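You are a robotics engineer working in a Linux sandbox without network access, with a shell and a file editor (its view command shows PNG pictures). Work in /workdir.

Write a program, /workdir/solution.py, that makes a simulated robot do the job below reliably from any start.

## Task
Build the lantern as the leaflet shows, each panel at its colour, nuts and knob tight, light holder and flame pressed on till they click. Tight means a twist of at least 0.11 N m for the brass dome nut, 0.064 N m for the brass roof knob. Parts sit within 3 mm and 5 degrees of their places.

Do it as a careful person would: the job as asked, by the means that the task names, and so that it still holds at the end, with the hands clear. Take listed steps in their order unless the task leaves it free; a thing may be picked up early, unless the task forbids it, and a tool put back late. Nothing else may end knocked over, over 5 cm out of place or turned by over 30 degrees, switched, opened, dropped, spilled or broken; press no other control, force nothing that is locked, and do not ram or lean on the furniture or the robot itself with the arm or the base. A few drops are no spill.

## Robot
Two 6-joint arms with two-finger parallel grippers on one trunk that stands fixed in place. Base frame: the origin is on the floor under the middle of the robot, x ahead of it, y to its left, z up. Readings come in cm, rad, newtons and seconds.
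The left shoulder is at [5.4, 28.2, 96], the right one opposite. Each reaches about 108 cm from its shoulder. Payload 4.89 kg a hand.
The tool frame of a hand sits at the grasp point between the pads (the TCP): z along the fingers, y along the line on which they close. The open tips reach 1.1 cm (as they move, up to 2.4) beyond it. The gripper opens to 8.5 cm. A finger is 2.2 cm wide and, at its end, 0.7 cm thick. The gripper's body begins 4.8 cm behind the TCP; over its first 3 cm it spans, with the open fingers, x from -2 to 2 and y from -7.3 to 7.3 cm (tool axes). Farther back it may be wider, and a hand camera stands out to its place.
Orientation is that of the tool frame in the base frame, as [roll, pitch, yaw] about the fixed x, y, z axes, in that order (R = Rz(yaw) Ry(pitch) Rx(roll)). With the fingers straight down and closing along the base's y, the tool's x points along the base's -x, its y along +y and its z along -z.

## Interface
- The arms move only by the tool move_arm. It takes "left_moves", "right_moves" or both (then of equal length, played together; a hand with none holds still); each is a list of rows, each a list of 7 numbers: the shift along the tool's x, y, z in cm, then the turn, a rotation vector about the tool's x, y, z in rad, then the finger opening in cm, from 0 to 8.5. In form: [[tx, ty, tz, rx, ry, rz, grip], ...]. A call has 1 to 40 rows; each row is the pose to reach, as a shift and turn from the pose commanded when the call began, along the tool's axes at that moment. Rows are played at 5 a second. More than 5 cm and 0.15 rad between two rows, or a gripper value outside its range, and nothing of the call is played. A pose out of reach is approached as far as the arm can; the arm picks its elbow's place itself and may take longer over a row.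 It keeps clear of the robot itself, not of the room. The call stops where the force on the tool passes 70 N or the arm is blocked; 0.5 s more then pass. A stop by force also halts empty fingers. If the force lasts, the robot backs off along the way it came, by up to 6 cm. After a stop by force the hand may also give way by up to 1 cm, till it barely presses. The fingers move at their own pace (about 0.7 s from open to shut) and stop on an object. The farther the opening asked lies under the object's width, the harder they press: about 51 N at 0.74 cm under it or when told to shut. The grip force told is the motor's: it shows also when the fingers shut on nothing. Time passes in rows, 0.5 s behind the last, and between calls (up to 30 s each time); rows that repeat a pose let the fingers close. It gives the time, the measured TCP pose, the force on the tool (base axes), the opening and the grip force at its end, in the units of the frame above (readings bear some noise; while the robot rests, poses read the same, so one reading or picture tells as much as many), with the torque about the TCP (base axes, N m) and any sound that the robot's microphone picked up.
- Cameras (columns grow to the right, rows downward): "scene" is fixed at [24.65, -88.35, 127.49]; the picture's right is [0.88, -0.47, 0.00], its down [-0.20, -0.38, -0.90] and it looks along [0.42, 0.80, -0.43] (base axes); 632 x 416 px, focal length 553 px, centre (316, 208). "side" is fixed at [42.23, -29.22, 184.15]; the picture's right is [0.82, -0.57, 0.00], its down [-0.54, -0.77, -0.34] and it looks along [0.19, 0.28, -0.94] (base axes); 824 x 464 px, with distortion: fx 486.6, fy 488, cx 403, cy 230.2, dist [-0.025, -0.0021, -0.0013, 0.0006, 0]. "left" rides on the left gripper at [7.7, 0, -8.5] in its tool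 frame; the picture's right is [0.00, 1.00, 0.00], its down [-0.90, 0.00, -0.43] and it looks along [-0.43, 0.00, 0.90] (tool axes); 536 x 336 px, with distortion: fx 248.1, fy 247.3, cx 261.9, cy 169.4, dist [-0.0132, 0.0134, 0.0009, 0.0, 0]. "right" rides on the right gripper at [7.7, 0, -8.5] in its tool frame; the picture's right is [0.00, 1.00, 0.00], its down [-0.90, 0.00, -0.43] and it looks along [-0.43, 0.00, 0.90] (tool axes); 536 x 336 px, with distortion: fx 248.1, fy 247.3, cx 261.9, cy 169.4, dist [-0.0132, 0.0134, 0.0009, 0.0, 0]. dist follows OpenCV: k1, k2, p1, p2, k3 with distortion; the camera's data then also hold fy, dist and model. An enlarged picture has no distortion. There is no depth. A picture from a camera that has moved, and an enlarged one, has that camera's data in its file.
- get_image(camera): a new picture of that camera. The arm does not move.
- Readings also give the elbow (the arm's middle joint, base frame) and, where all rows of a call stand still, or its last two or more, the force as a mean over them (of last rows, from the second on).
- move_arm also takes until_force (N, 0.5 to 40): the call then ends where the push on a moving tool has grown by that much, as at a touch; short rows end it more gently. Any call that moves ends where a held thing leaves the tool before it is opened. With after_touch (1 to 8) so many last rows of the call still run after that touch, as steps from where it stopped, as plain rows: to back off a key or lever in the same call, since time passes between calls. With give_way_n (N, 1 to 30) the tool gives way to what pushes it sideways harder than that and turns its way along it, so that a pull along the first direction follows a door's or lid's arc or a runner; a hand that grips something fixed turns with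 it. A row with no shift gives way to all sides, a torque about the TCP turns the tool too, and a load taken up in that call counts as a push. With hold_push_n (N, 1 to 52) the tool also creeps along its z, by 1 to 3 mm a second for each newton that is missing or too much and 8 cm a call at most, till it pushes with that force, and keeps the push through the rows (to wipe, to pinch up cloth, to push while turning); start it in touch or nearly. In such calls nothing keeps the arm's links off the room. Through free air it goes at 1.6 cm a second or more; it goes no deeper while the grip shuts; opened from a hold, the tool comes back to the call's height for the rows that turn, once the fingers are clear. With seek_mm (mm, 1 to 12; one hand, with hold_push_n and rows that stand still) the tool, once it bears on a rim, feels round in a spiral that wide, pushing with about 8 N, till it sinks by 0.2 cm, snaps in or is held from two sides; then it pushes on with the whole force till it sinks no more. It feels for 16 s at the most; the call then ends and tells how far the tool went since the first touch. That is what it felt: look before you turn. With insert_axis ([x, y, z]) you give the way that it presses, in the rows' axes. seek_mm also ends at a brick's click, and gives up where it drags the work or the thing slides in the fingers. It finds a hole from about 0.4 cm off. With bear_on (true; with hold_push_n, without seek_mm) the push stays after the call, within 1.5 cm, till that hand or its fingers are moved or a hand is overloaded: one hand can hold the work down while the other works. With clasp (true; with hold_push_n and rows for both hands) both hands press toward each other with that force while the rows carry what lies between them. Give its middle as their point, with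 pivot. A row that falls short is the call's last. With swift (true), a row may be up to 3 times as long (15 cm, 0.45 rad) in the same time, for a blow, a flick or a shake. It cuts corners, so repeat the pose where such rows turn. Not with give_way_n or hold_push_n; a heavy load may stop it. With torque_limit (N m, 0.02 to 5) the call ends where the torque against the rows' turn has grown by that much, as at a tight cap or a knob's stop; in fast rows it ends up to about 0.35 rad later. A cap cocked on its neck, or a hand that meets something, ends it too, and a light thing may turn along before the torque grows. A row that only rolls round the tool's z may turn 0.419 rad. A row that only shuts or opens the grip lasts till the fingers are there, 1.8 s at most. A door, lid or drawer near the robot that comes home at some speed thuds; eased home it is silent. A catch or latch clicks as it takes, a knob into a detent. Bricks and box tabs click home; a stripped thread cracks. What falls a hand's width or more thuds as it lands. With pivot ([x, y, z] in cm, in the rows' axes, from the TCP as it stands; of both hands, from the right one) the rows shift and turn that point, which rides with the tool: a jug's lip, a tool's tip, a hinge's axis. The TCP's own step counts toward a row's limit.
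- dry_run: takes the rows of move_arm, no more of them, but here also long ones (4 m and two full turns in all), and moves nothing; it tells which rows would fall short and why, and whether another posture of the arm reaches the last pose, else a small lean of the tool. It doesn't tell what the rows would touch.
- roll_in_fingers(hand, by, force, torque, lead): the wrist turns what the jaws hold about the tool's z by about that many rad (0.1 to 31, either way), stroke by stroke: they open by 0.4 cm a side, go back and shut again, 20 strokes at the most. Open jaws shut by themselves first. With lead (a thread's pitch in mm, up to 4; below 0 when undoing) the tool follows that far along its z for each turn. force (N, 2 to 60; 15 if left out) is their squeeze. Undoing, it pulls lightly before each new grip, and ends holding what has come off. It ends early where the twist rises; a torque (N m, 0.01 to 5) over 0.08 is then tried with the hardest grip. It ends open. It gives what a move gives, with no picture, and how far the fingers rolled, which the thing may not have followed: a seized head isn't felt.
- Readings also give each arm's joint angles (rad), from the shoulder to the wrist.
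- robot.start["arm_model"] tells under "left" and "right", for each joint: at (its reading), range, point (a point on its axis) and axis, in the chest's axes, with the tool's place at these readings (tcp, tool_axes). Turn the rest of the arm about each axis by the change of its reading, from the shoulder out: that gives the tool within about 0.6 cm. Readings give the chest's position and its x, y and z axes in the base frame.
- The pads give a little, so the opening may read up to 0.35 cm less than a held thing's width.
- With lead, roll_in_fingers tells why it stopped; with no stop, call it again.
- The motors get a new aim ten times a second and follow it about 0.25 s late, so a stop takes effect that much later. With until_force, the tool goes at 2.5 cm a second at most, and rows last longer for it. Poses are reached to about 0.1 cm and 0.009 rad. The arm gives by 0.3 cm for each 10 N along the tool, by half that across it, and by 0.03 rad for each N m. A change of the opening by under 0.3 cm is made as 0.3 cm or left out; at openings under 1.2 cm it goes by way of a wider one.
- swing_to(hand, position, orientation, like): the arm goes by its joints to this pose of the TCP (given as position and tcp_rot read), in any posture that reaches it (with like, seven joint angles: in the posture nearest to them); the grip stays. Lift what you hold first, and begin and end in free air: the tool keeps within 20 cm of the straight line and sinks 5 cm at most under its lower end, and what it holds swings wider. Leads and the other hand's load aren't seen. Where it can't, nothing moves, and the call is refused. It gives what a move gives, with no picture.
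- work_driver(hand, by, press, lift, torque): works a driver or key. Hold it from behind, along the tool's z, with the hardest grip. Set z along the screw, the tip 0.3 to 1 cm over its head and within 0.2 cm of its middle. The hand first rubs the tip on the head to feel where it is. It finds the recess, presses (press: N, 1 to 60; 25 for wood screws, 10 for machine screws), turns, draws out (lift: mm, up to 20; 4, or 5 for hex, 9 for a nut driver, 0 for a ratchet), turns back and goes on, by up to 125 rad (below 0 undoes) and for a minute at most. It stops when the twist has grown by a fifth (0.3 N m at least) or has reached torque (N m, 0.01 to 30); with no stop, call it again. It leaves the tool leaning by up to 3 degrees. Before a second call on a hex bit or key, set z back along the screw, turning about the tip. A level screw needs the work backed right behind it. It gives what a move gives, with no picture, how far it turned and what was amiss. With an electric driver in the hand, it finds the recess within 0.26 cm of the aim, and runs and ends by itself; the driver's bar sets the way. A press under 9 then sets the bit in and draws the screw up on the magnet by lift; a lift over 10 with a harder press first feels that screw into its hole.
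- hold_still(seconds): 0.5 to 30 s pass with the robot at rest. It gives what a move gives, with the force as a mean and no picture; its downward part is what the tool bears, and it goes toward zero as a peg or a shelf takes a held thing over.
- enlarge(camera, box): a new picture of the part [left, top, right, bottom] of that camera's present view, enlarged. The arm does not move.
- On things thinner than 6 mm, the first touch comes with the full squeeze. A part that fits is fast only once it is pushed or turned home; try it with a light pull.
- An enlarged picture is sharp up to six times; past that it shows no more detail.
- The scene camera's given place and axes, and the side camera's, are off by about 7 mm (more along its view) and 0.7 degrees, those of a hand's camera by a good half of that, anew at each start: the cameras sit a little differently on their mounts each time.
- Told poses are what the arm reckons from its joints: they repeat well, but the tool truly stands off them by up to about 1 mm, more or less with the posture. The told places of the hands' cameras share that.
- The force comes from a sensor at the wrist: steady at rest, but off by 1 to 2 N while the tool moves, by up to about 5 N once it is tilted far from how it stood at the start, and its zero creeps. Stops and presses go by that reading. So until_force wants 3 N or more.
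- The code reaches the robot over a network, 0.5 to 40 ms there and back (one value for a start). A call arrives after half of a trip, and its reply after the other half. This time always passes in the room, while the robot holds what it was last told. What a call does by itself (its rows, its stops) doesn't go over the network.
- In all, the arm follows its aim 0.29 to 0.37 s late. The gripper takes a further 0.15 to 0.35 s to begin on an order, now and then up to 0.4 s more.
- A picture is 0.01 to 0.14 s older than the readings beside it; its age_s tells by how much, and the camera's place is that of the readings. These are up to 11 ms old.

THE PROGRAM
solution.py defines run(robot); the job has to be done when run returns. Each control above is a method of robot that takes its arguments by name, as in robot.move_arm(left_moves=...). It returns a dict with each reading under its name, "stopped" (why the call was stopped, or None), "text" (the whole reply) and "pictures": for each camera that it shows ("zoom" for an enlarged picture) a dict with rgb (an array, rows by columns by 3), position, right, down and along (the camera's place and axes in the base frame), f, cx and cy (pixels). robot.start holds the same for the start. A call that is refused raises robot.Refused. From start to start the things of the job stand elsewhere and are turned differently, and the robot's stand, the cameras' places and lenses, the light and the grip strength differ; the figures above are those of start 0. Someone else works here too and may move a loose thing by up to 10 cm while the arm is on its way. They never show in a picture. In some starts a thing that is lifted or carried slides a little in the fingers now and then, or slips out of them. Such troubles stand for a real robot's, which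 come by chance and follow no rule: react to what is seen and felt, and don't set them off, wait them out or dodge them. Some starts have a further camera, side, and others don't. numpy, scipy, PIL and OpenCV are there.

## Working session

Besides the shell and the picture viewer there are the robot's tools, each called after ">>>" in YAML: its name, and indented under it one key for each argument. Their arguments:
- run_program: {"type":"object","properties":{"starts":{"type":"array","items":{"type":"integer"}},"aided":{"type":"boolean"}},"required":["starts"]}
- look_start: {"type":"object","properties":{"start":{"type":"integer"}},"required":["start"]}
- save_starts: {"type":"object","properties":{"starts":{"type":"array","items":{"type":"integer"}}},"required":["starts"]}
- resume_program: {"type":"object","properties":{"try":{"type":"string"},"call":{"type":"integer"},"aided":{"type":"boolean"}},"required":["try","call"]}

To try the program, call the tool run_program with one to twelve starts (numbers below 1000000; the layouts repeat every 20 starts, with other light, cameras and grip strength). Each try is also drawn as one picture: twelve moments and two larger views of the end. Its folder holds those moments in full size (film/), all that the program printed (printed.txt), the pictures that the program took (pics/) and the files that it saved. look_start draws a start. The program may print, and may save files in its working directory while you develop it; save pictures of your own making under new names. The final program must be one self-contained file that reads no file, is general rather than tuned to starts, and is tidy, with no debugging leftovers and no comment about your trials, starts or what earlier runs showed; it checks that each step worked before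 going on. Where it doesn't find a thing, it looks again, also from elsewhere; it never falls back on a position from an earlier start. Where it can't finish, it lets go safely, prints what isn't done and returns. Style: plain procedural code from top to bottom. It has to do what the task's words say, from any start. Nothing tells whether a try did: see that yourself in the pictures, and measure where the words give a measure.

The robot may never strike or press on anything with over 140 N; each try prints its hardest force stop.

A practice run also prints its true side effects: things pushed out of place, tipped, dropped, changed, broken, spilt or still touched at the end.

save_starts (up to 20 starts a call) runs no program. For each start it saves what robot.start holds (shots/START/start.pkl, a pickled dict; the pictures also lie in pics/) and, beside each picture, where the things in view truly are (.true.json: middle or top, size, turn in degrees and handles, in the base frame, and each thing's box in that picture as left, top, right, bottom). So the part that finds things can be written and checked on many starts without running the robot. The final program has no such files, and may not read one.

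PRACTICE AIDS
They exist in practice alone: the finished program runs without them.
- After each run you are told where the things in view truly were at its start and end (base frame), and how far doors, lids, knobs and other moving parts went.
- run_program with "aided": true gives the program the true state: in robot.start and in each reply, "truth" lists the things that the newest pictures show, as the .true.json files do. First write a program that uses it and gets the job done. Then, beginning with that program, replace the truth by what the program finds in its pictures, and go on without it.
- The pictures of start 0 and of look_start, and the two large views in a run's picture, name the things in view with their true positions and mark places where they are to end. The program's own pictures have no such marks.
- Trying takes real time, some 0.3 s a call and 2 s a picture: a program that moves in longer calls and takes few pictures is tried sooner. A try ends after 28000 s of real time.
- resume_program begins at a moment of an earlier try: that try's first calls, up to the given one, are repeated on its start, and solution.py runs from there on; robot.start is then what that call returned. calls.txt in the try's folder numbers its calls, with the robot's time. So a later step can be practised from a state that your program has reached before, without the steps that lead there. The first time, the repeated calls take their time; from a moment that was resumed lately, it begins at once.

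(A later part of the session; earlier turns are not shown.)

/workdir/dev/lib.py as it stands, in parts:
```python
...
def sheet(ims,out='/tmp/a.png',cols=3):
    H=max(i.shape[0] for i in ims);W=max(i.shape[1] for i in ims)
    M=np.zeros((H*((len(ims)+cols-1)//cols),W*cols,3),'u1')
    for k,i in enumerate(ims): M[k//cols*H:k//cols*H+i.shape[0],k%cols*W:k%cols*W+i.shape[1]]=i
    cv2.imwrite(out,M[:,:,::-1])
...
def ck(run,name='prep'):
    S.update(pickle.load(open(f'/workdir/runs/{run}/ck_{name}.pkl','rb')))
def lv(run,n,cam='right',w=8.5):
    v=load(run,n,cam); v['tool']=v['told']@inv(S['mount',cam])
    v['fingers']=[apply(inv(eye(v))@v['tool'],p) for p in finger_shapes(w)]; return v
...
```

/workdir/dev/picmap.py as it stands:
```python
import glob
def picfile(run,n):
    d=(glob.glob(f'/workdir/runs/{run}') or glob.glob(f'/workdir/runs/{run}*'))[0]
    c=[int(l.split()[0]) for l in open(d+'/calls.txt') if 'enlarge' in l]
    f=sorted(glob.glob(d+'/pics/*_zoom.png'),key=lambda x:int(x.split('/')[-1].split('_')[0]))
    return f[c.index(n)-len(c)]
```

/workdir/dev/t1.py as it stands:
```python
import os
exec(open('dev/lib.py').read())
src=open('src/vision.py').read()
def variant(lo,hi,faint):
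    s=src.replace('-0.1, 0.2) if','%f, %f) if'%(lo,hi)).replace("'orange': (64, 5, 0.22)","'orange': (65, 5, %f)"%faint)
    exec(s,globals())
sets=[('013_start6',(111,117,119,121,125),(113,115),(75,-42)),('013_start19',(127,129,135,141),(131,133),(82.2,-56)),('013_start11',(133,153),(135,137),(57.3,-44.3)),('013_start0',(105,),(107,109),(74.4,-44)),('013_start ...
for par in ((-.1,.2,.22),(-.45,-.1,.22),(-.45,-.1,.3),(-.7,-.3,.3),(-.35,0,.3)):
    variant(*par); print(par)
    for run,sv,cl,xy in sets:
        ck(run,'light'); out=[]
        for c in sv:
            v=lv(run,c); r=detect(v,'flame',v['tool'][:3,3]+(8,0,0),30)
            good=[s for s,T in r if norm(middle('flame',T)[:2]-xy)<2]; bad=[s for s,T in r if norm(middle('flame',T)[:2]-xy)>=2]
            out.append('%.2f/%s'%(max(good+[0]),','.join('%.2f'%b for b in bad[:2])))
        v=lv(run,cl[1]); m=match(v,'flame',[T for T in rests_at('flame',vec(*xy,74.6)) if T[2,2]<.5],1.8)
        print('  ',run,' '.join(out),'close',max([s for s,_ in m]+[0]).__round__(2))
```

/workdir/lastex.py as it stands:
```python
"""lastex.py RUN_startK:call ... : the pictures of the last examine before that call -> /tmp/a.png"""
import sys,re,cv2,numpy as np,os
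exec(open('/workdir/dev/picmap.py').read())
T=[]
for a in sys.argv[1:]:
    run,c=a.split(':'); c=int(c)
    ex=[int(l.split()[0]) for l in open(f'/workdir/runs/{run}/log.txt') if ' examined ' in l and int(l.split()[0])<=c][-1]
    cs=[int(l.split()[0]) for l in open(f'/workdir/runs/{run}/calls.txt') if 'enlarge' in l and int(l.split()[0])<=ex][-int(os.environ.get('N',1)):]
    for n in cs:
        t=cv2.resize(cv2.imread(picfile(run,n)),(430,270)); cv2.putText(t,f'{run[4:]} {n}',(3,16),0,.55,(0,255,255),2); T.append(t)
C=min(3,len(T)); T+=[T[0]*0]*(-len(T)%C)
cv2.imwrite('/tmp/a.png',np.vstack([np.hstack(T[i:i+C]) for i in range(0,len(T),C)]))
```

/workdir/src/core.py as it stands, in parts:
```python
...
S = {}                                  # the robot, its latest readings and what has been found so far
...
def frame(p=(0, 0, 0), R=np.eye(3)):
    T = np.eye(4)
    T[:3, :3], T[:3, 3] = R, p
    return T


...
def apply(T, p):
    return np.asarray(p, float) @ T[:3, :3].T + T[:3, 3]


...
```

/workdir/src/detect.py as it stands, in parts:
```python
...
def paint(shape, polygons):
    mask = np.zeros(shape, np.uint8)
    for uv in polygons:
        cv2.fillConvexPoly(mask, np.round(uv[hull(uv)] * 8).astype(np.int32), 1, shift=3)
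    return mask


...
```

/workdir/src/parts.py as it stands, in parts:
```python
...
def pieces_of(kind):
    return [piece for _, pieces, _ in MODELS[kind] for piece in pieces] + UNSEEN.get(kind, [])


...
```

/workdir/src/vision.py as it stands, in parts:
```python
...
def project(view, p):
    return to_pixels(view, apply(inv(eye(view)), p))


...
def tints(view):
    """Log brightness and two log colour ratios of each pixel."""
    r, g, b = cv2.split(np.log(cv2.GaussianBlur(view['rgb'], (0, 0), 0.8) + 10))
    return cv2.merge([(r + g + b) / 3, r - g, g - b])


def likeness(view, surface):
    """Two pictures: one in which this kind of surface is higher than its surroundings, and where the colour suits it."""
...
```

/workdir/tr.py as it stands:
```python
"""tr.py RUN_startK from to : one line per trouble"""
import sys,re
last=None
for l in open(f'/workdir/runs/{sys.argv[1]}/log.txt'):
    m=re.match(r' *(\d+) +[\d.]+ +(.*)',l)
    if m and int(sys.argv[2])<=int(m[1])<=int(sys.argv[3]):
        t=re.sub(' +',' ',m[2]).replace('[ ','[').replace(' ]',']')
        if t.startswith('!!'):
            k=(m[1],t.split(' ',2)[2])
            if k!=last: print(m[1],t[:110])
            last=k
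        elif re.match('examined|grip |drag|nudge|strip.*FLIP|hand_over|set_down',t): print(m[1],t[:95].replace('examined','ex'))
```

```bash
cd /workdir && python3 - <<'E'
import cv2,numpy as np
exec(open('dev/picmap.py').read())
import re
def lst(run,a,b):
    return [int(l.split()[0]) for l in open(f'runs/{run}/calls.txt') if 'enlarge' in l and a<=int(l.split()[0])<=b]
print(lst('025_start66',150,240), lst('025_start68',140,200))
T=[]
for run,n in [('025_start66',c) for c in lst('025_start66',180,230)][:12]:
    t=cv2.resize(cv2.imread(picfile(run,n)),(430,270)); cv2.putText(t,f'{run[4:]} {n}',(3,16),0,.55,(0,255,255),2); T.append(t)
C=3; T+=[T[0]*0]*(-len(T)%C)
cv2.imwrite('/tmp/a.png',np.vstack([np.hstack(T[i:i+C]) for i in range(0,len(T),C)]))
E
ls runs/025_start66/film; grep -n "^19[3-7] " runs/025_start66/res.txt | cut -c1-400
```

```text
[151, 153, 157, 159, 166, 169, 171, 174, 176, 178, 180, 182, 184, 188, 190, 195, 203, 206, 208, 211, 213, 215, 218, 221, 223, 225, 227, 229, 231, 233, 235, 237] [140, 142, 144, 146, 149, 151, 159, 163, 165, 173, 175, 178, 180, 184, 189, 191, 199]
00_0s.png
01_92s.png
02_236s.png
03_460s.png
04_788s.png
05_1207s.png
06_1654s.png
07_2623s.png
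08_3109s.png
09_3628s.png
10_4462s.png
11_4972s.png
```

View /tmp/a.png

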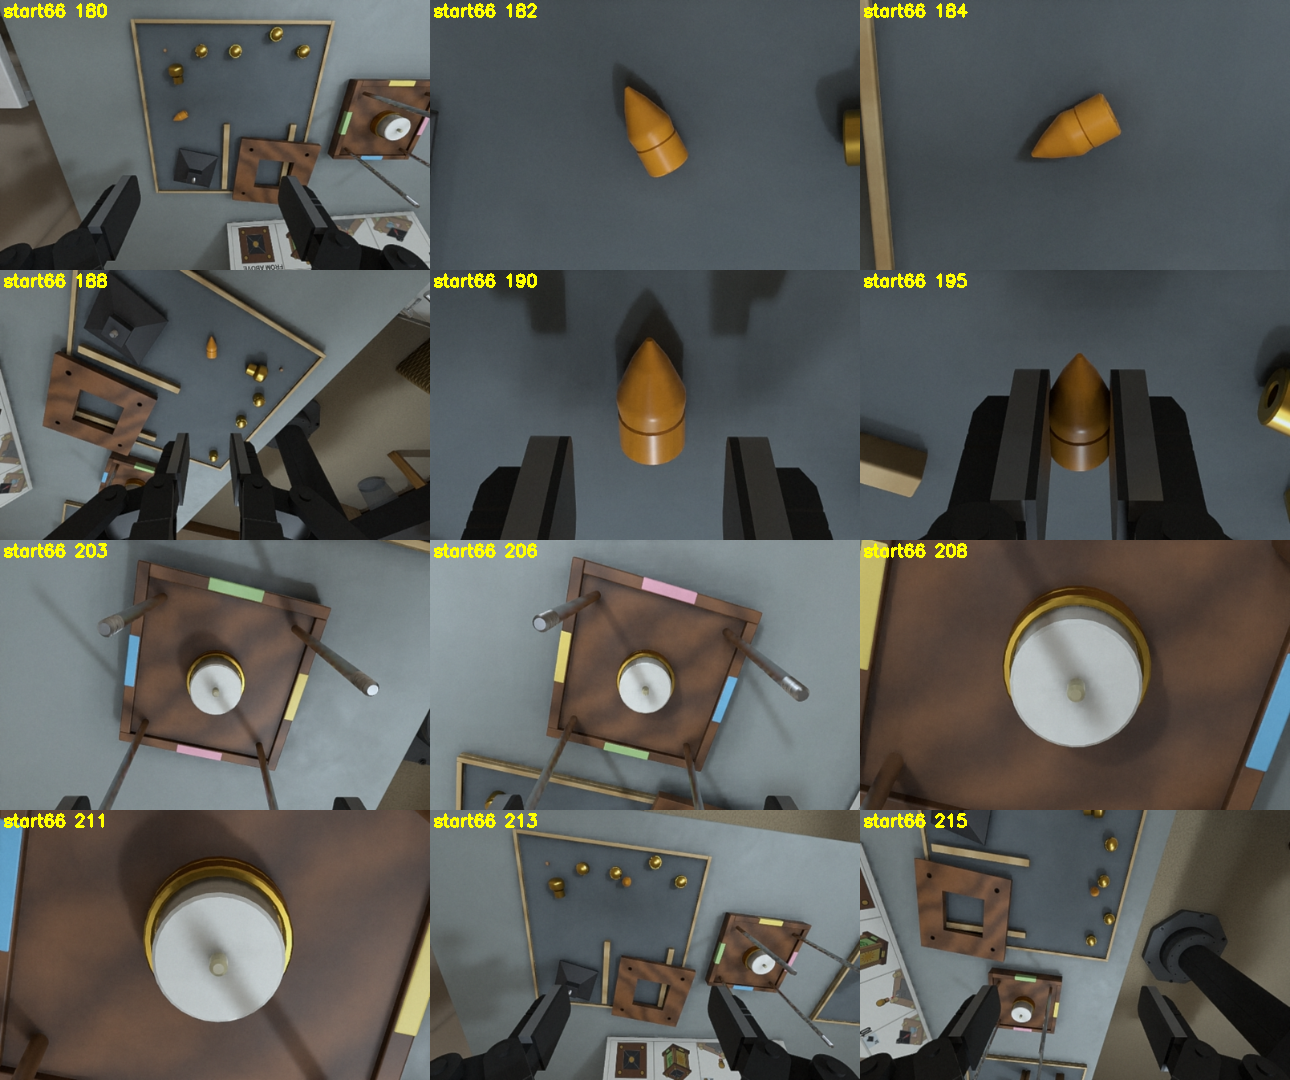

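```bash
cd /workdir && cat src/detect.py; sed -n 1,110p src/vision.py
```

```text
# ---------------------------------------------------------------- finding parts in a picture

def paint(shape, polygons):
    mask = np.zeros(shape, np.uint8)
    for uv in polygons:
        cv2.fillConvexPoly(mask, np.round(uv[hull(uv)] * 8).astype(np.int32), 1, shift=3)
    return mask


def seen(view, points):
    """Pixels of these points, and which of them are in the picture and not behind a finger."""
    if 'open' not in view:
        view['open'] = 1 - paint(view['rgb'].shape[:2], [to_pixels(view, piece) for piece in view['fingers']])
        view['open'][[0, -1]] = view['open'][:, [0, -1]] = 0
    uv = project(view, points)
    return uv, sample(view['open'], np.clip(uv, -9, 9999))


def ground(centre, half, grain, z):
    """A level grid of points; columns run along x and rows along y."""
    n = int(half / grain)
    x, y = np.meshgrid(*[c + grain * np.arange(-n, n + 1) for c in centre[:2]])
    return np.dstack([x, y, np.full_like(x, z)])


def table_grey(views):
    """The tints of the bare table, which is the lighter of the common greys in front of the robot."""
    values = []
    for view in views:
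        uv, valid = seen(view, ground((72, view['told'][1, 3]), 16, 0.5, TABLE))
        values.append(sample(tints(view), uv)[valid > 0])
    values = np.concatenate(values)
    tint = np.zeros(2)
    for spread in (0.2, 0.1, 0.06):
        greys = values[np.linalg.norm(values[:, 1:] - tint, axis=1) < spread]
        tint = np.median(greys[:, 1:], 0)
    return np.float32([np.percentile(greys[:, 0], 75), *tint])


def silhouette_scores(view, kind, poses, half):
    """How well the part's silhouette in each of these poses suits the view, for shifts of up to half."""
    grain, lens, centre = GRAIN[kind], eye(view)[:3, 3], middle(kind, poses[0])
    z, n = centre[2], int(half / grain)
    nothing = np.zeros((len(poses), 2 * n + 1, 2 * n + 1), np.float32)

    def flat(piece, T):
        ray = apply(T, piece) - lens
        return (lens[:2] + ray[:, :2] * (z - lens[2]) / np.minimum(ray[:, 2:], -1.0) - centre[:2]) / grain

    extent = np.concatenate([flat(corners_of(kind), T) for T in poses])
    if np.abs(extent).max() > 150:
        return nothing
    low = np.floor(extent.min(0)) - 6
    width, height = (np.ceil(extent.max(0)) + 7 - low).astype(int)
    x, y = np.meshgrid(centre[0] + grain * (low[0] + np.arange(-n, width + n)), centre[1] + grain * (low[1] + np.arange(-n, height + n)))
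    uv, valid = seen(view, np.dstack([x, y, np.full_like(x, z)]))
    valid = valid.astype(np.float32)
    layers = []
    for surface, pieces, _ in MODELS[kind]:
        if surface != 'hole':
            value, suits = (sample(image, uv) for image in likeness(view, surface))
            layers.append((pieces, [valid, valid * value, valid * value ** 2, valid * suits]))
    if layers[0][1][3].sum() * grain ** 2 < 0.15 * size_of(kind) ** 2:
        return nothing

    def means(planes, mask):
        count, *sums = (cv2.matchTemplate(plane, mask.astype(np.float32), cv2.TM_CCORR) for plane in planes)
        return count / max(mask.sum(), 1), *(total / np.maximum(count, 1) for total in sums)

    def score(T, pieces, planes):
        body = paint((height, width), [flat(piece, T) - low for piece in pieces])
        ring = cv2.dilate(body, cv2.getStructuringElement(cv2.MORPH_ELLIPSE, (9, 9))) - body
        (in_view, a, a2, suits), (ring_in_view, b, b2) = means(planes, body), means(planes[:3], ring)
        scatter = np.sqrt(np.maximum(2 * (a2 + b2) - (a + b) ** 2, 0) + 0.3 ** 2)
        return (a - b) / scatter * ramp(suits, 0.1, 0.7) * ramp(np.minimum(in_view, ring_in_view), 0.3, 0.85)

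    return np.array([np.mean([score(T, *layer) for layer in layers], 0) for T in poses], np.float32)


def match(views, kind, rests, p, half):
    """Tries the part in each of these rests, with its middle within half of over p. Returns the best (score, pose) pairs."""
    poses = [frame(p - middle(kind, T) * (1, 1, 0)) @ T for T in rests]
    scores = np.mean([silhouette_scores(view, kind, poses, half) for view in views], 0)
    best, which, n = scores.max(0), scores.argmax(0), len(scores[0]) // 2
    peaks = np.argwhere((best == cv2.dilate(best, np.ones((7, 7), np.uint8))) & (best > 0.25))
    found = [(float(best[i, j]), frame(GRAIN[kind] * vec(j - n, i - n, 0)) @ poses[which[i, j]]) for i, j in peaks]
    return sorted(found, key=lambda f: -f[0])


def detect(view, kind, rests, centre, radius):
    """Where, within radius of centre and on its level, the view seems to show this part; the likeliest first."""
    cell = 8.0 if GRAIN[kind] < 0.25 else 12.0
    cells = ground(centre, radius + cell / 2, cell, centre[2])
    found = [f for c in cells[seen(view, cells)[1] > 0] for f in match([view], kind, rests, c, cell / 2 + 0.5)]
    kept = []
    for score, T in sorted(found, key=lambda f: -f[0]):
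        if all(norm(middle(kind, T) - middle(kind, other)) > 10 * GRAIN[kind] for _, other in kept):
            kept.append((score, T))
    return kept


def measure(kind, guess, views, spread, reaches=(0.4, 0.25, 0.15, 0.08, 0.05)):
    """Refines a part's pose; spread gives the expected shifts and turns about its middle. Returns (share, pose)."""
    pivot = frame(middle(kind, guess))
    rest = inv(pivot) @ guess
    model = [(surface, pieces, covers + S['built'] * (kind == 'base')) for surface, pieces, covers in MODELS[kind]]
    x, share = fit(model, lambda x, view: inv(eye(view)) @ shifted(pivot, x) @ rest, spread, views, reaches)
    return share, shifted(pivot, x) @ rest


def by_notches(T, views):
    """A post's pose, turned by quarters so that its grooves are where its top shows notches."""
    patch, notches, weights = box(0.1, 0.08, (POST_HEIGHT, POST_HEIGHT)), [], []
    spots = np.array([turned(patch + (1.05 if k % 2 else 0.85, 0, 0), k * QUARTER / 2) for k in range(8)])
    for view in views:
        shade = sample(tints(view), project(view, apply(T, spots))).mean(1)
        notches.append(np.minimum(0.5, np.linalg.norm(shade[::2] - np.median(shade[1::2], 0), axis=1)))
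        behind = bearing(-apply(inv(T), eye(view)[:3, 3]))      # a rod may hide the side that is turned away
        weights.append(0.02 + (np.abs(wrap(np.arange(4) * QUARTER - behind)) > 0.55))
    notch = np.average(notches, 0, weights)
    return T @ frame(R=rz(QUARTER * np.argmax(notch + np.roll(notch, 1))))


def shows_bore(T, views):
    """Whether what seems a standing nut has its bore upward, which is a deeper gold than the face round it."""
    def gold(view, radii):
        return np.median(sample(channel(view, 'brass'), project(view, apply(T, lathe([(r, 1.8) for r in radii], sides=12))[None])))

    return np.mean([gold(view, (0.08, 0.2)) - gold(view, (0.45, 0.6)) for view in views]) > 0.12


def shows_stud(T, views):
    """Whether what seems a standing roof has its bright stud, which the corner of a dark tray has not."""
    shades = [sample(tints(view), project(view, apply(T, ground((0, 0), 0.9, 0.06, 4.4))))[..., 0] for view in views]
    return np.mean([np.percentile(light, 98) - np.median(light) for light in shades]) > 0.3


def by_strip(colour, T, views):
    """A fallen panel's pose, turned end for end if need be, so that its black strip is at the foot."""
    def evidence(P):
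        shades = []
        for view in views:
            facing = unit(eye(view)[:3, 3] - P[:3, 3]) @ P[:3, 0]
            uv, valid = seen(view, apply(P, [[(np.copysign(0.15, facing), y, z) for y in np.arange(-4, 4.1, 0.5)] for z in (0.6, 0.3, -0.3)]))
            shades.append(sample(tints(view) - S['grey', view['camera']], uv)[:, valid.all(0) & (abs(facing) > 0.15)] * (1, 2, 2))
        inner, outer, beyond = np.concatenate(shades, 1)
        step = np.linalg.norm(outer - beyond, axis=1) - np.linalg.norm(outer - inner, axis=1)
        shows = 2 * np.percentile(step, 35) - 0.5 * np.median(inner[:, 0]) if len(step) else 0.5
        return shows + 0.3 * P[2, 2] - 2 * max(0.0, TABLE - 0.1 - lowest(colour, P))

    return max(T, turned_over(colour, T), key=evidence)


def agreement(kind, T, views):
    """How well the part's silhouette at T is filled with its colour, and free of it around."""
    return float(np.mean([max(0.0, silhouette_scores(view, kind, [T], GRAIN[kind] * 1.1).max()) for view in views]))


def room(view, centre, half, own=None):
    """A function that gives, for points near centre, the distance to anything in the view that is not bare top."""
    grain = half / 80
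    grid = ground(centre, half, grain, centre[2])
    uv, valid = seen(view, grid)
    light, u, v = cv2.split(sample(tints(view) - S['grey', view['camera']], uv))
    taken = (np.hypot(u, v) > 0.17) | (light > 0.3) | (valid == 0)
    if own is not None:
        mine = paint(view['open'].shape, [project(view, apply(own[1], piece)) for piece in pieces_of(own[0])])
        taken &= cv2.dilate(sample(mine, uv), np.ones((5, 5), np.uint8)) == 0
    taken = cv2.morphologyEx(taken.astype(np.uint8), cv2.MORPH_OPEN, np.ones((2, 2), np.uint8))
    taken |= paint(taken.shape, [(piece - grid[0, 0])[:, :2] / grain for piece in S['things'].values()])      # some are too grey to show
    distance = cv2.distanceTransform(1 - taken, cv2.DIST_L2, 5) - cv2.distanceTransform(taken, cv2.DIST_L2, 5)
    return lambda points: grain * sample(distance, (points[None, :, :2] - grid[0, 0, :2]) / grain)[0]


# ---------------------------------------------------------------- pictures and outline fitting

def as_view(camera, picture):
    axes = np.array([picture['right'], picture['down'], picture['along']], float).T
    told = frame(picture['position'], Rotation.from_matrix(axes).as_matrix())
    return {'camera': camera, 'told': told, 'f': picture['f'], 'centre': vec(picture['cx'], picture['cy']) - 0.5,
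            'rgb': np.asarray(picture['rgb'], np.float32)}


def look(hand, target=None, radius=None, past_load=True):
    """A picture from a hand's camera: all of its view, or enlarged to show this radius round the target."""
    lens = S['lens', hand]
    height, width = lens['rgb'].shape[:2]
    window = [0, 0, width, height]
    if target is not None:
        q = apply(inv(tcp(hand) @ S['mount', hand] @ S['fix', hand]), target)
        half = np.clip(radius * lens['f'] / max(q[2], 1.0), height / 12, height / 2) * vec(width / height, 1)
        middle = np.clip(to_pixels(lens, q), half, (width, height) - half)
        window = [int(round(c)) for c in (*(middle - half), *(middle + half))]
    view = as_view(hand, S['robot'].enlarge(camera=hand, box=window)['pictures']['zoom'])
    view['tool'] = view['told'] @ inv(S['mount', hand])
    hiding = finger_shapes(opening(hand))
    if past_load and S['held', hand]:
        kind, H = S['held', hand]
        hiding += [apply(H, piece) for piece in pieces_of(kind)]
    view['fingers'] = [apply(inv(eye(view)) @ view['tool'], piece) for piece in hiding]
    return view


def eye(view):
    """True pose of the camera that took this view."""
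    return view['told'] @ S['fix', view['camera']]


def to_pixels(view, q):
    return q[..., :2] / np.maximum(q[..., 2:], 0.5) * view['f'] + view['centre']


def project(view, p):
    return to_pixels(view, apply(inv(eye(view)), p))


def on_level(view, uv, z):
    """Where the rays through these pixels meet the level plane at height z."""
    E = eye(view)
    xy = (np.asarray(uv, float) - view['centre']) / view['f']
    ray = np.concatenate([xy, np.ones_like(xy[..., :1])], -1) @ E[:3, :3].T
    return E[:3, 3] + ray * ((z - E[2, 3]) / np.minimum(ray[..., 2:], -1e-3))


HUES = {'wood': (44, 14, 0.11), 'orange': (65, 5, 0.3), 'brass': (75, 11, 0.22), 'yellow': (76, 12, 0.15),
        'green': (115, 28, 0.1), 'pink': (-5, 18, 0.1), 'blue': (-155, 35, 0.08)}     # hue, its spread, least strength


def ramp(x, low, high):
    return np.clip((x - low) / (high - low), 0, 1)


def tints(view):
    """Log brightness and two log colour ratios of each pixel."""
    r, g, b = cv2.split(np.log(cv2.GaussianBlur(view['rgb'], (0, 0), 0.8) + 10))
    return cv2.merge([(r + g + b) / 3, r - g, g - b])


def likeness(view, surface):
    """Two pictures: one in which this kind of surface is higher than its surroundings, and where the colour suits it."""
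    if surface not in view:
        light, u, v = cv2.split(tints(view) - S['grey', view['camera']])
        colour = np.hypot(u, v)
        if surface in ('white', 'black'):
            view[surface] = 1.2 * light if surface == 'white' else -2.0 * light - 4 * np.maximum(u + v - 0.2, 0), ramp(colour, 0.3, 0.15)
        else:
            hue, width, faint = HUES[surface]
            off = np.abs(wrap(np.degrees(np.arctan2(v, u)) - hue, 360))
            bright = ramp(light + (2 * u + v) / 3, -0.4, -0.05) if surface == 'orange' else 1.0
            suits = ramp(colour, faint, 2 * faint) * ramp(off, width + min(width, 7), width) * bright
            view[surface] = suits, suits
    return view[surface]


def channel(view, surface):
    """A picture in which the edges of this kind of surface show as steps."""
    if 'edges' not in view:
        r, g, b = cv2.split(cv2.GaussianBlur(view['rgb'], (0, 0), 0.8))
        light = 0.5 * np.log((r + g + b) / 3 + 12)
        warm, gold = (r - b) / (r + b + 16), (g - b) / (g + b + 16)
        view['edges'] = {'black': -light - np.maximum(warm - 0.15, 0), 'hole': -light, 'wood': warm, 'brass': gold, 'orange': gold,
                         'any': cv2.merge([light, warm, gold])}
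    return view['edges'].get(surface, view['edges']['any'])


def sample(image, uv):
    uv = np.asarray(uv, np.float32)
    return cv2.remap(image, uv[..., 0], uv[..., 1], cv2.INTER_LINEAR, borderMode=cv2.BORDER_REPLICATE)


def hull(uv):
    return cv2.convexHull(uv.astype(np.float32), returnPoints=False)[:, 0]


def inside(polygon, uv, margin):
    edge = np.roll(polygon, -1, 0) - polygon
    normal = np.c_[edge[:, 1], -edge[:, 0]] / (np.linalg.norm(edge, axis=1)[:, None] + 1e-9)
    return (uv @ normal.T - (polygon * normal).sum(1)).max(1) < margin


def outline(view, pieces, covers, T, spacing=4.0):
    """Points, in the part's frame, along the visible outline of convex pieces, with their outward picture normals."""
```

```bash
cd /workdir && N=2 python3 lastex.py 025_start66:223 025_start66:298 025_start68:340; cat dev/lib.py | head -60; cat /tmp/t1.py 2>/dev/null | head -30
```

```text
import json,glob,os,pickle,sys
from scipy.optimize import least_squares
for _f in os.environ.get('PARTS','core motion vision parts detect').split():
    exec(open(f'/workdir/src/{_f}.py').read())
np.set_printoptions(suppress=True,linewidth=180,precision=3)
for c in ('left','right','scene','side'): S['fix',c]=np.eye(4); S['grey',c]=np.float32([4.9,-.04,.01])
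exec(open('/workdir/dev/picmap.py').read())
def load(run,n,cam):
    f=picfile(run,n) if run>'006' else glob.glob(f'/workdir/runs/{run}*/pics/{n:03d}_*.png')[0]
    p=json.load(open(f[:-4]+'.json')); p['rgb']=cv2.imread(f)[:,:,::-1].copy()
    return as_view(cam,p)
def draw(view,model,T,up=1):
    im=np.ascontiguousarray(cv2.resize(view['rgb'],None,fx=up,fy=up,interpolation=cv2.INTER_CUBIC).clip(0,255).astype('u1'))
    hands=[apply(inv(T),c) for c in view.get('fingers',[])]
    for name,pieces,covers in model:
        P,N=outline(view,pieces,covers+hands,T)
        for u in (to_pixels(view,apply(T,P))+.5)*up-.5:
            cv2.circle(im,(int(round(u[0]*16)),int(round(u[1]*16))),10,(0,255,255),-1,cv2.LINE_AA,4)
    return im
def sheet(ims,out='/tmp/a.png',cols=3):
    H=max(i.shape[0] for i in ims);W=max(i.shape[1] for i in ims)
    M=np.zeros((H*((len(ims)+cols-1)//cols),W*cols,3),'u1')
    for k,i in enumerate(ims): M[k//cols*H:k//cols*H+i.shape[0],k%cols*W:k%cols*W+i.shape[1]]=i
    cv2.imwrite(out,M[:,:,::-1])
def geofit(build,g0,views,place,gs,reaches=(.25,.15,.1,.06,.05)):
    """joint fit of geometry and pose: build(g)->model, place(g,view)->T"""
    g=np.array(g0,float); g0=g.copy()
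    for reach in reaches:
        obs=[]
        for v in views:
            T=place(g,v)
            for k,(name,pieces,covers) in enumerate(build(g)):
                P,N=outline(v,pieces,covers,T)
                if len(P)<3: continue
                q=apply(T,P);uv=to_pixels(v,q);sc=v['f']/np.median(q[:,2])
                o,s=edge_offsets(v,name,uv,N,max(3,reach*sc)); m=s>0.04
                obs.append((v,k,(uv+N*o[:,None])[m],sc))
        def res(g):
            M=build(g); out=[]
            for v,k,e,sc in obs:
                T=place(g,v); d=[]
                for p in M[k][1]:
                    uv=to_pixels(v,apply(T,p)); pg=uv[hull(uv)]; ed=np.roll(pg,-1,0)-pg
                    n=np.c_[ed[:,1],-ed[:,0]]/(np.linalg.norm(ed,axis=1)[:,None]+1e-9)
                    d.append((e@n.T-(pg*n).sum(1)).max(1))
                out.append(np.min(d,0)/sc/0.02)
            return np.concatenate(out+[(g-g0)/gs])
        r=least_squares(res,g,loss='cauchy',f_scale=max(.5,reach/.1),diff_step=None,max_nfev=15); g=r.x
    print('inl',np.mean(np.abs(r.fun)<1.25).round(2),'med',(np.median(np.abs(r.fun))*.2).round(3),'mm')
    return g
def views(run,s):
    V=pickle.load(open(glob.glob(f'/workdir/runs/{run}_start{s}/views.pkl')[0],'rb'))
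    for k,l in V.items():
        if k!='truth':
            for v in l: v['rgb']=v['rgb'].astype('f4')
    if 'survey' in V: S['grey','right']=table_grey(V['survey']); S['grey','left']=table_grey(V['lsurvey'])
    return V
def true(V,n,k=None):
    l=[frame([*t['centre'][:2],t['foot_top_z'][0]],rz(np.radians(t['yaw']+90))) for t in V['truth'] if n in t['name']]
    return l if k is None else l[k]
import os
os.environ['PARTS']='core motion vision parts detect handle steps'
exec(open('/workdir/dev/lib.py').read())
import re
def exviews(run,c):
    cs=[int(l.split()[0]) for l in open(f'/workdir/runs/{run}/calls.txt') if 'enlarge' in l and int(l.split()[0])<=c][-2:]
    out=[]
    for n in cs:
        f=picfile(run,n); p=json.load(open(f[:-4]+'.json'))
        out.append(lv(run,n,'right'))
    return out
cases=[]
for d in sorted(glob.glob('/workdir/runs/0[12][389]_start*')):
    run=os.path.basename(d)
    if not os.path.exists(d+'/log.txt') or not os.path.exists(d+'/ck_prep.pkl'): continue
    last=None
    for l in open(d+'/log.txt'):
        m=re.search(r'meas #\d+ roof.*TRUE \[(.*?), (.*?)\] z(\S+) y(\S+) t(\d+)',l)
        if m: last=[float(x) for x in m.groups()]
        m=re.search(r'examined roof q (\S+) \[ *(\S+) +(\S+) +(\S+) *\] yaw (\S+) tilt (\S+)',l)
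        if m and run>'023': cases.append((run,int(l.split()[0]),[float(x) for x in m.groups()],last))
print(len(cases))
for run,c,(q,x,y,z,yaw,tilt),tr in cases:
    if run.endswith('49') and c not in(1024,1062,1092,1088,1136,1154,1246,1226) : continue
    ck(run,'prep'); S['attempt']=1
    try: V=exviews(run,c)
    except Exception as e: print(run,c,'x'); continue
    if tilt>100: z-=3.6
    g=frame((x,y,z))
    q2,T=identify('roof',g,3.5,V)
```

View /tmp/a.png

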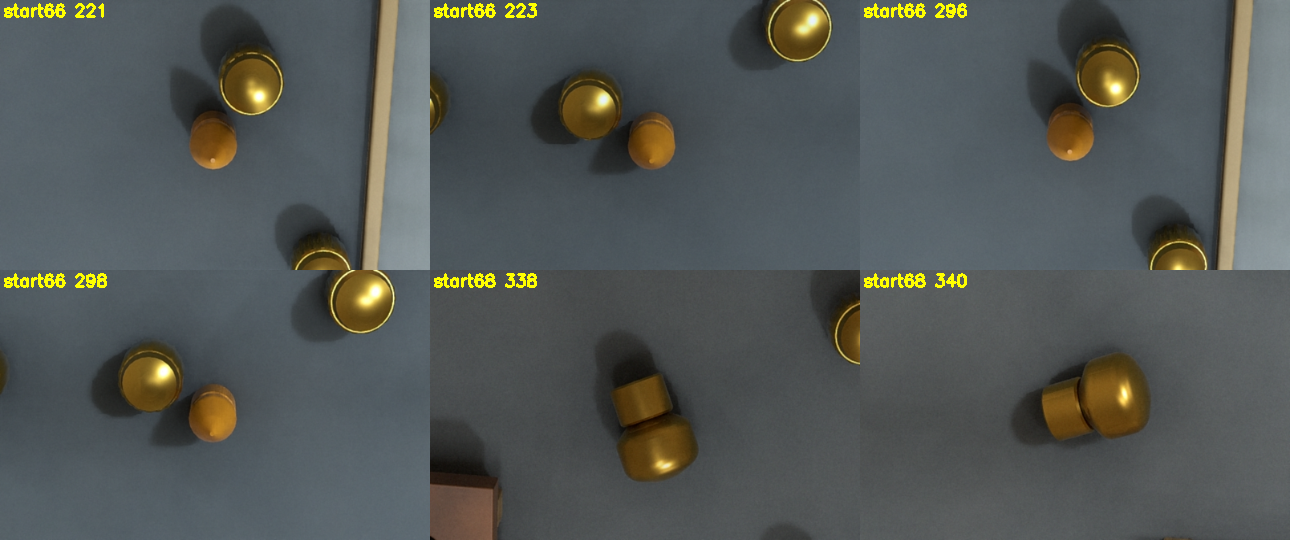

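```bash
cd /workdir && sed -n 60,100p dev/lib.py; cat > /tmp/t2.py <<'E'
import os
os.environ['PARTS']='core motion vision parts detect handle steps'
exec(open('/workdir/dev/lib.py').read())
ck('025_start66','light')
V=[lv('025_start66',n,'right') for n in (221,223)]
T=frame((69.17,-36.77,74.76))
ims=[]
for v in V:
    light,u,w=cv2.split(tints(v)-S['grey','right'])
    m=paint(v['rgb'].shape[:2],[project(v,apply(T,p)) for p in pieces_of('flame')])>0
    hue=np.degrees(np.arctan2(w,u))
    print('hue',np.percentile(hue[m],[10,30,50,70,90]),'col',np.percentile(np.hypot(u,w)[m],[10,50,90]),'br',np.percentile((light+(2*u+w)/3)[m],[10,30,50,70,90]))
    ims+=[v['rgb'].astype('u1'),np.dstack([likeness(v,'orange')[1]*255]*3).astype('u1'),np.dstack([likeness(v,'brass')[1]*255]*3).astype('u1')]
print(S['grey','right'])
sheet([cv2.resize(i,(430,270)) for i in ims])
E
python3 /tmp/t2.py
```

```text
    return l if k is None else l[k]
def ck(run,name='prep'):
    S.update(pickle.load(open(f'/workdir/runs/{run}/ck_{name}.pkl','rb')))
def lv(run,n,cam='right',w=8.5):
    v=load(run,n,cam); v['tool']=v['told']@inv(S['mount',cam])
    v['fingers']=[apply(inv(eye(v))@v['tool'],p) for p in finger_shapes(w)]; return v
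def crop(im,c,r,out=400):
    return cv2.warpAffine(im,np.array([[out/2/r,0,out/2-c[0]*out/2/r],[0,out/2/r,out/2-c[1]*out/2/r]]),(out,out),flags=cv2.INTER_CUBIC)
hue [51.73  58.481 62.937 65.31  68.056] col [0.598 1.034 1.322] br [-0.762 -0.423 -0.329 -0.195  0.082]
hue [52.089 60.628 67.018 68.696 69.61 ] col [0.59  1.15  1.304] br [-0.588 -0.362 -0.177 -0.042  0.05 ]
[ 5.164 -0.079 -0.025]
```

View /tmp/a.png

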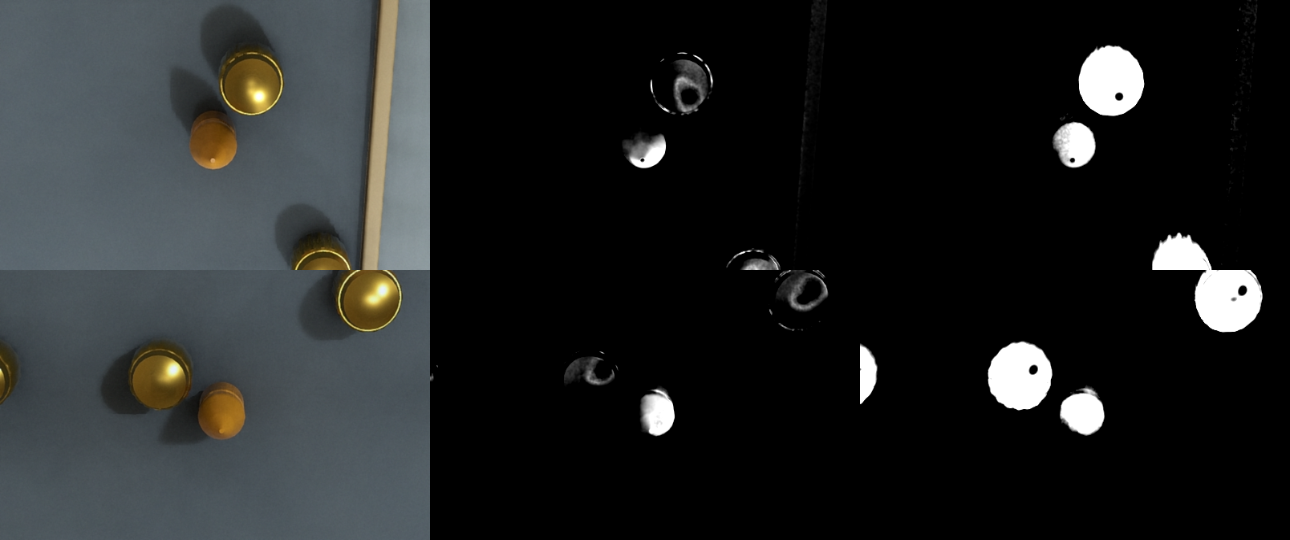

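```bash
cd /workdir && for f in runs/0{19,20,21,22,25}_start*/log.txt; do r=$(basename $(dirname $f)); grep -E "examined flame q (0\.[1-9]|1)" $f | awk -v r=$r '{printf "%s:%s q%s t%s | ", substr(r,1,3) "_" substr(r,10), $1, $6, $NF}'; done | fold -w 230; echo; ls runs | tr '\n' ' ' | cut -c1-1500
```

```text
019_20:150 q1.52 t97.3 | 019_20:185 q1.29 t0.0 | 019_21:155 q1.62 t91.9 | 019_21:186 q1.43 t0.0 | 019_22:137 q1.57 t89.6 | 019_22:172 q1.47 t0.0 | 019_23:159 q1.69 t87.6 | 019_23:198 q1.38 t0.0 | 019_24:144 q1.63 t89.0 | 019_24:17
8 q1.37 t0.0 | 019_25:147 q1.57 t87.9 | 019_25:182 q1.47 t0.0 | 019_26:160 q1.58 t90.1 | 019_26:188 q1.27 t0.0 | 019_27:162 q1.48 t95.3 | 019_27:193 q1.55 t89.6 | 019_27:227 q1.24 t0.0 | 019_28:156 q1.55 t89.3 | 019_28:190 q1.62 t
93.9 | 019_28:228 q1.67 t82.2 | 019_28:262 q1.47 t0.0 | 019_28:319 q1.57 t89.3 | 019_28:339 q1.48 t98.7 | 019_28:359 q1.54 t90.2 | 019_28:379 q1.48 t95.7 | 019_28:399 q1.59 t87.8 | 019_28:419 q1.60 t88.3 | 019_28:439 q1.63 t89.6 |
 019_28:459 q1.52 t89.7 | 019_28:479 q1.60 t90.7 | 019_28:499 q1.59 t90.2 | 019_29:165 q1.47 t88.6 | 019_29:190 q1.66 t84.2 | 019_29:226 q1.28 t0.0 | 019_30:139 q1.69 t88.0 | 019_30:173 q1.48 t0.0 | 019_31:147 q1.73 t89.8 | 019_31
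:176 q1.73 t90.5 | 019_31:204 q1.71 t108.9 | 019_31:237 q1.59 t96.4 | 019_31:265 q1.53 t0.0 | 020_32:134 q1.55 t89.5 | 020_32:173 q1.28 t0.0 | 020_33:160 q1.67 t91.5 | 020_33:188 q1.64 t90.9 | 020_33:216 q1.65 t91.2 | 020_33:248 q
1.37 t0.0 | 020_34:137 q1.57 t90.7 | 020_34:169 q1.29 t0.0 | 020_41:155 q1.55 t91.2 | 020_41:187 q1.29 t0.0 | 021_35:172 q1.65 t89.6 | 021_35:208 q1.39 t0.0 | 021_35:241 q1.49 t62.5 | 021_35:266 q1.50 t62.1 | 021_35:310 q1.34 t0.0
 | 021_37:169 q1.56 t89.0 | 021_37:201 q1.70 t89.4 | 021_37:232 q1.59 t90.7 | 021_37:271 q1.19 t0.0 | 021_38:170 q1.44 t86.3 | 021_38:203 q1.56 t89.8 | 021_38:234 q1.25 t0.0 | 021_38:419 q1.50 t93.8 | 021_38:454 q1.53 t90.4 | 021_
38:486 q1.23 t0.0 | 021_40:199 q1.59 t94.4 | 021_40:311 q1.26 t0.0 | 021_43:167 q1.70 t87.7 | 021_43:203 q1.70 t88.1 | 021_43:239 q1.42 t0.0 | 021_44:136 q1.70 t85.9 | 021_44:174 q1.69 t87.5 | 021_44:207 q1.33 t0.0 | 021_45:171 q1
.54 t88.5 | 021_45:207 q1.33 t0.0 | 021_46:148 q1.63 t89.0 | 021_46:173 q1.25 t0.0 | 021_47:145 q1.55 t92.4 | 021_47:178 q1.22 t0.0 | 021_47:279 q1.25 t0.0 | 025_60:139 q1.61 t94.6 | 025_60:167 q1.38 t0.0 | 025_60:196 q1.38 t0.0 |
 025_61:210 q1.58 t92.5 | 025_61:237 q1.25 t0.0 | 025_62:145 q1.61 t89.3 | 025_62:171 q1.39 t0.0 | 025_63:156 q1.70 t88.3 | 025_63:183 q1.37 t0.0 | 025_63:239 q1.46 t0.0 | 025_64:145 q1.64 t83.9 | 025_64:174 q1.37 t0.0 | 025_65:14
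5 q1.59 t88.0 | 025_65:178 q1.41 t89.0 | 025_65:203 q1.41 t0.0 | 025_66:153 q1.60 t89.3 | 025_66:184 q1.68 t83.3 | 025_67:136 q1.36 t94.3 | 025_67:162 q1.29 t0.0 | 025_68:146 q1.59 t88.7 | 025_68:175 q1.51 t96.9 | 025_68:410 q0.53
 t96.4 | 025_69:172 q1.42 t88.3 | 025_69:198 q1.56 t111.0 | 025_69:222 q1.54 t95.5 | 025_69:253 q1.30 t0.0 | 025_70:134 q1.49 t88.4 | 025_70:164 q1.64 t89.7 | 025_70:190 q1.50 t0.0 | 025_71:151 q1.73 t90.2 | 025_71:180 q1.77 t88.6
 | 025_71:208 q1.70 t90.2 | 025_71:238 q1.39 t0.0 | 
002_start0 003_start0 004_start0 005_start0 006_start0 006_start1 006_start11 006_start13 006_start17 006_start6 007_start0 008_start0 009_start0 010_start0 011_start0 011_start3 011_start5 012_start5 013_start0 013_start1 013_start11 013_start19 013_start2 013_start6 014_start0 014_start1 014_start11 014_start13 014_start19 014_start2 014_start3 014_start4 014_start5 014_start6 015_start0 015_start1 015_start11 015_start13 015_start19 015_start2 015_start3 015_start6 016_start13 016_start4 016_start6 017_start10 017_start13 017_start4 018_start1 018_start10 018_start12 018_start14 018_start17 018_start18 018_start4 018_start7 018_start8 018_start9 019_start20 019_start21 019_start22 019_start23 019_start24 019_start25 019_start26 019_start27 019_start28 019_start29 019_start30 019_start31 020_start32 020_start33 020_start34 020_start41 021_start35 021_start36 021_start37 021_start38 021_start39 021_start40 021_start42 021_start43 021_start44 021_start45 021_start46 021_start47 023_start48 023_start49 023_start50 023_start51 023_start52 023_start53 023_start54 023_start55 023_start56 023_start57 023_start58 023_start59 024_start21 024_start22 024_start24 024_start25 024_start27 024_start29 024_start32 024_start33 024_start36 024_start38 025_start60 025_start61 025_start62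 025_start63 025_start64 025_start65 025_start66 025_start67 025_start68 025_start69 025_start70 025_start71 grep: runs/022_start*/log.txt: No such file or directory
```

```bash
cd /workdir && python3 tr.py 025_start62 690 900 | cut -c1-200; python3 tr.py 025_start71 900 1120 | cut -c1-200; python3 lg.py 025_start62 700 750 | cut -c1-200; N=2 python3 lastex.py 025_start62:715 025_start62:895 025_start71:932
```

```text
710 ex frame q 1.71 [80.65 -36.43 75.67] yaw 4.5 tilt 0.0
710 grip none
710 nudge frame
715 !! take the frame lies where no hand can take it
740 ex frame q 1.82 [82.88 -36.34 75.68] yaw 3.4 tilt 0.0
740 grip none
740 nudge frame
745 !! take the frame lies where no hand can take it
770 ex frame q 1.67 [83.14 -34.62 75.57] yaw 0.9 tilt 0.0
770 grip none
770 nudge frame
775 !! take the frame lies where no hand can take it
800 ex frame q 1.68 [83.33 -32.88 75.63] yaw 2.4 tilt 0.0
800 grip none
800 nudge frame
805 !! take the frame lies where no hand can take it
830 ex frame q 1.58 [82.97 -31.96 75.48] yaw 5.3 tilt 2.6
830 grip none
830 nudge frame
835 !! take the frame lies where no hand can take it
860 ex frame q 1.59 [83.91 -31.63 75.52] yaw 7.1 tilt 2.8
860 grip none
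860 nudge frame
865 !! take the frame lies where no hand can take it
890 ex frame q 1.44 [82.79 -30.19 75.44] yaw 9.3 tilt 2.2
890 grip right [87.85 -29.44 77.44] z [-0.01 0.04 -1.] x [-0.16 0.99 0.04] w 3.81 5.21
927 ex frame q 1.65 [75.91 -26.82 75.78] yaw -0.5 tilt 0.0
927 grip none
927 nudge frame
932 !! take the frame lies where no hand can take it
957 ex frame q 1.80 [78.35 -26.83 75.7] yaw -0.4 tilt 0.0
957 grip none
957 nudge frame
962 !! take the frame lies where no hand can take it
988 ex frame q 1.63 [78.75 -25.37 75.65] yaw 86.8 tilt 0.0
988 grip none
988 nudge frame
993 !! take the frame lies where no hand can take it
1018 ex frame q 1.77 [78.19 -27.04 75.72] yaw 82.6 tilt 0.0
1018 grip right [73.14 -26.38 77.76] z [0. 0. -1.] x [-0.13 -0.99 0.] w 3.81 5.21
1018 nudge frame
1023 !! take the frame lies where no hand can take it
1049 ex frame q 1.51 [78.05 -24.57 75.67] yaw 85.5 tilt 0.0
1049 grip none
1049 nudge frame
1054 !! take the frame lies where no hand can take it
1078 ex frame q 1.64 [80.13 -24.56 75.65] yaw 87.1 tilt 0.0
1078 grip none
1078 nudge frame
1083 !! take the frame lies where no hand can take it
1108 ex frame q 1.70 [79.56 -26.18 75.68] yaw 82.6 tilt 0.0
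1108 grip right [78.9 -31.24 77.71] z [0. 0. -1.] x [-0.99 0.13 0.] w 3.81 5.21
 704 1212.2 meas #246 rod n2 sh 0.77 [80.98 -11.14 89.79] yaw 2.2 tilt 0.0 
 704 1212.2 meas #247 rod n2 sh 0.73 [81.42 -21.07 89.79] yaw 2.2 tilt 0.0 
 704 1212.2 meas #248 rod n2 sh 0.74 [71.02 -11.44 89.74] yaw 2.2 tilt 0.0 
 704 1212.2 meas #249 rod n2 sh 0.83 [71.44 -21.5 89.78] yaw 2.2 tilt 0.0 
 704 1212.2 locate frame
 706 1215.8 detect frame z74.3 0.73(82,-36) 0.30(84,-36)
 710 1224.9 meas #250 frame n2 sh 0.94 [80.65 -36.43 75.67] yaw 4.5 tilt 0.7 ag 0.67
 710 1224.9 meas #251 frame n2 sh 0.94 [80.65 -36.43 75.69] yaw 4.5 tilt 0.8 ag 0.67
 710 1224.9 examined frame q 1.71 [80.65 -36.43 75.67] yaw 4.5 tilt 0.0
 710 1224.9 take frame
 710 1224.9 grip none
 710 1224.9 nudge frame
 713 1232.1 move r {u3.0} [71.89 -36.77 77.77] F [1.1 0.3 0.6] w 0.0 | 
 715 1235.8 move r {u4.0} [74.7 -36.68 77.88] F [0.3 0.4 0.5] w 0.0 | 
 715 1235.8 -> nudge 1.0
 715 1235.8 !! take the frame lies where no hand can take it
 715 1235.8 !! put_frame the frame lies where no hand can take it
 715 1235.8 back_off
 724 1250.5 meas #252 base n2 sh 0.99 [76.21 -16.3 74.01] yaw 2.2 tilt 0.0 
 724 1250.5 -> find_lantern 0.02
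 724 1250.5 put_frame
 724 1250.5 -> is_there 0.0
 735 1257.9 meas #253 rod n2 sh 0.72 [80.99 -11.15 89.79] yaw 2.2 tilt 0.0 
 735 1257.9 meas #254 rod n2 sh 0.65 [81.42 -21.07 89.8] yaw 2.1 tilt 0.0 
 735 1257.9 meas #255 rod n2 sh 0.81 [71.02 -11.45 89.73] yaw 2.1 tilt 0.0 
 735 1257.9 meas #256 rod n2 sh 0.81 [71.45 -21.49 89.77] yaw 2.1 tilt 0.0 
 735 1257.9 locate frame
 740 1267.1 meas #257 frame n2 sh 0.95 [82.87 -36.35 75.68] yaw 3.4 tilt 1.1 ag 0.77
 740 1267.1 meas #258 frame n2 sh 0.95 [82.87 -36.35 75.69] yaw 3.4 tilt 1.3 ag 0.77
 740 1267.1 examined frame q 1.82 [82.88 -36.34 75.68] yaw 3.4 tilt 0.0
 740 1267.1 take frame
 740 1267.1 grip none
 740 1267.1 nudge frame
 743 1274.3 move r {u3.0} [77.66 -46.22 77.76] F [0.6 0.4 0.8] w 0.0 | 
 745 1278.0 move r {u4.0} [78.96 -43.75 77.88] F [0.3 0. 1.3] w 0.0 | 
 745 1278.0 -> nudge 1.0
 745 1278.0 !! take the frame lies where no hand can take it
 745 1278.0 !! put_frame the frame lies where no hand can take it
 745 1278.0 back_off
```

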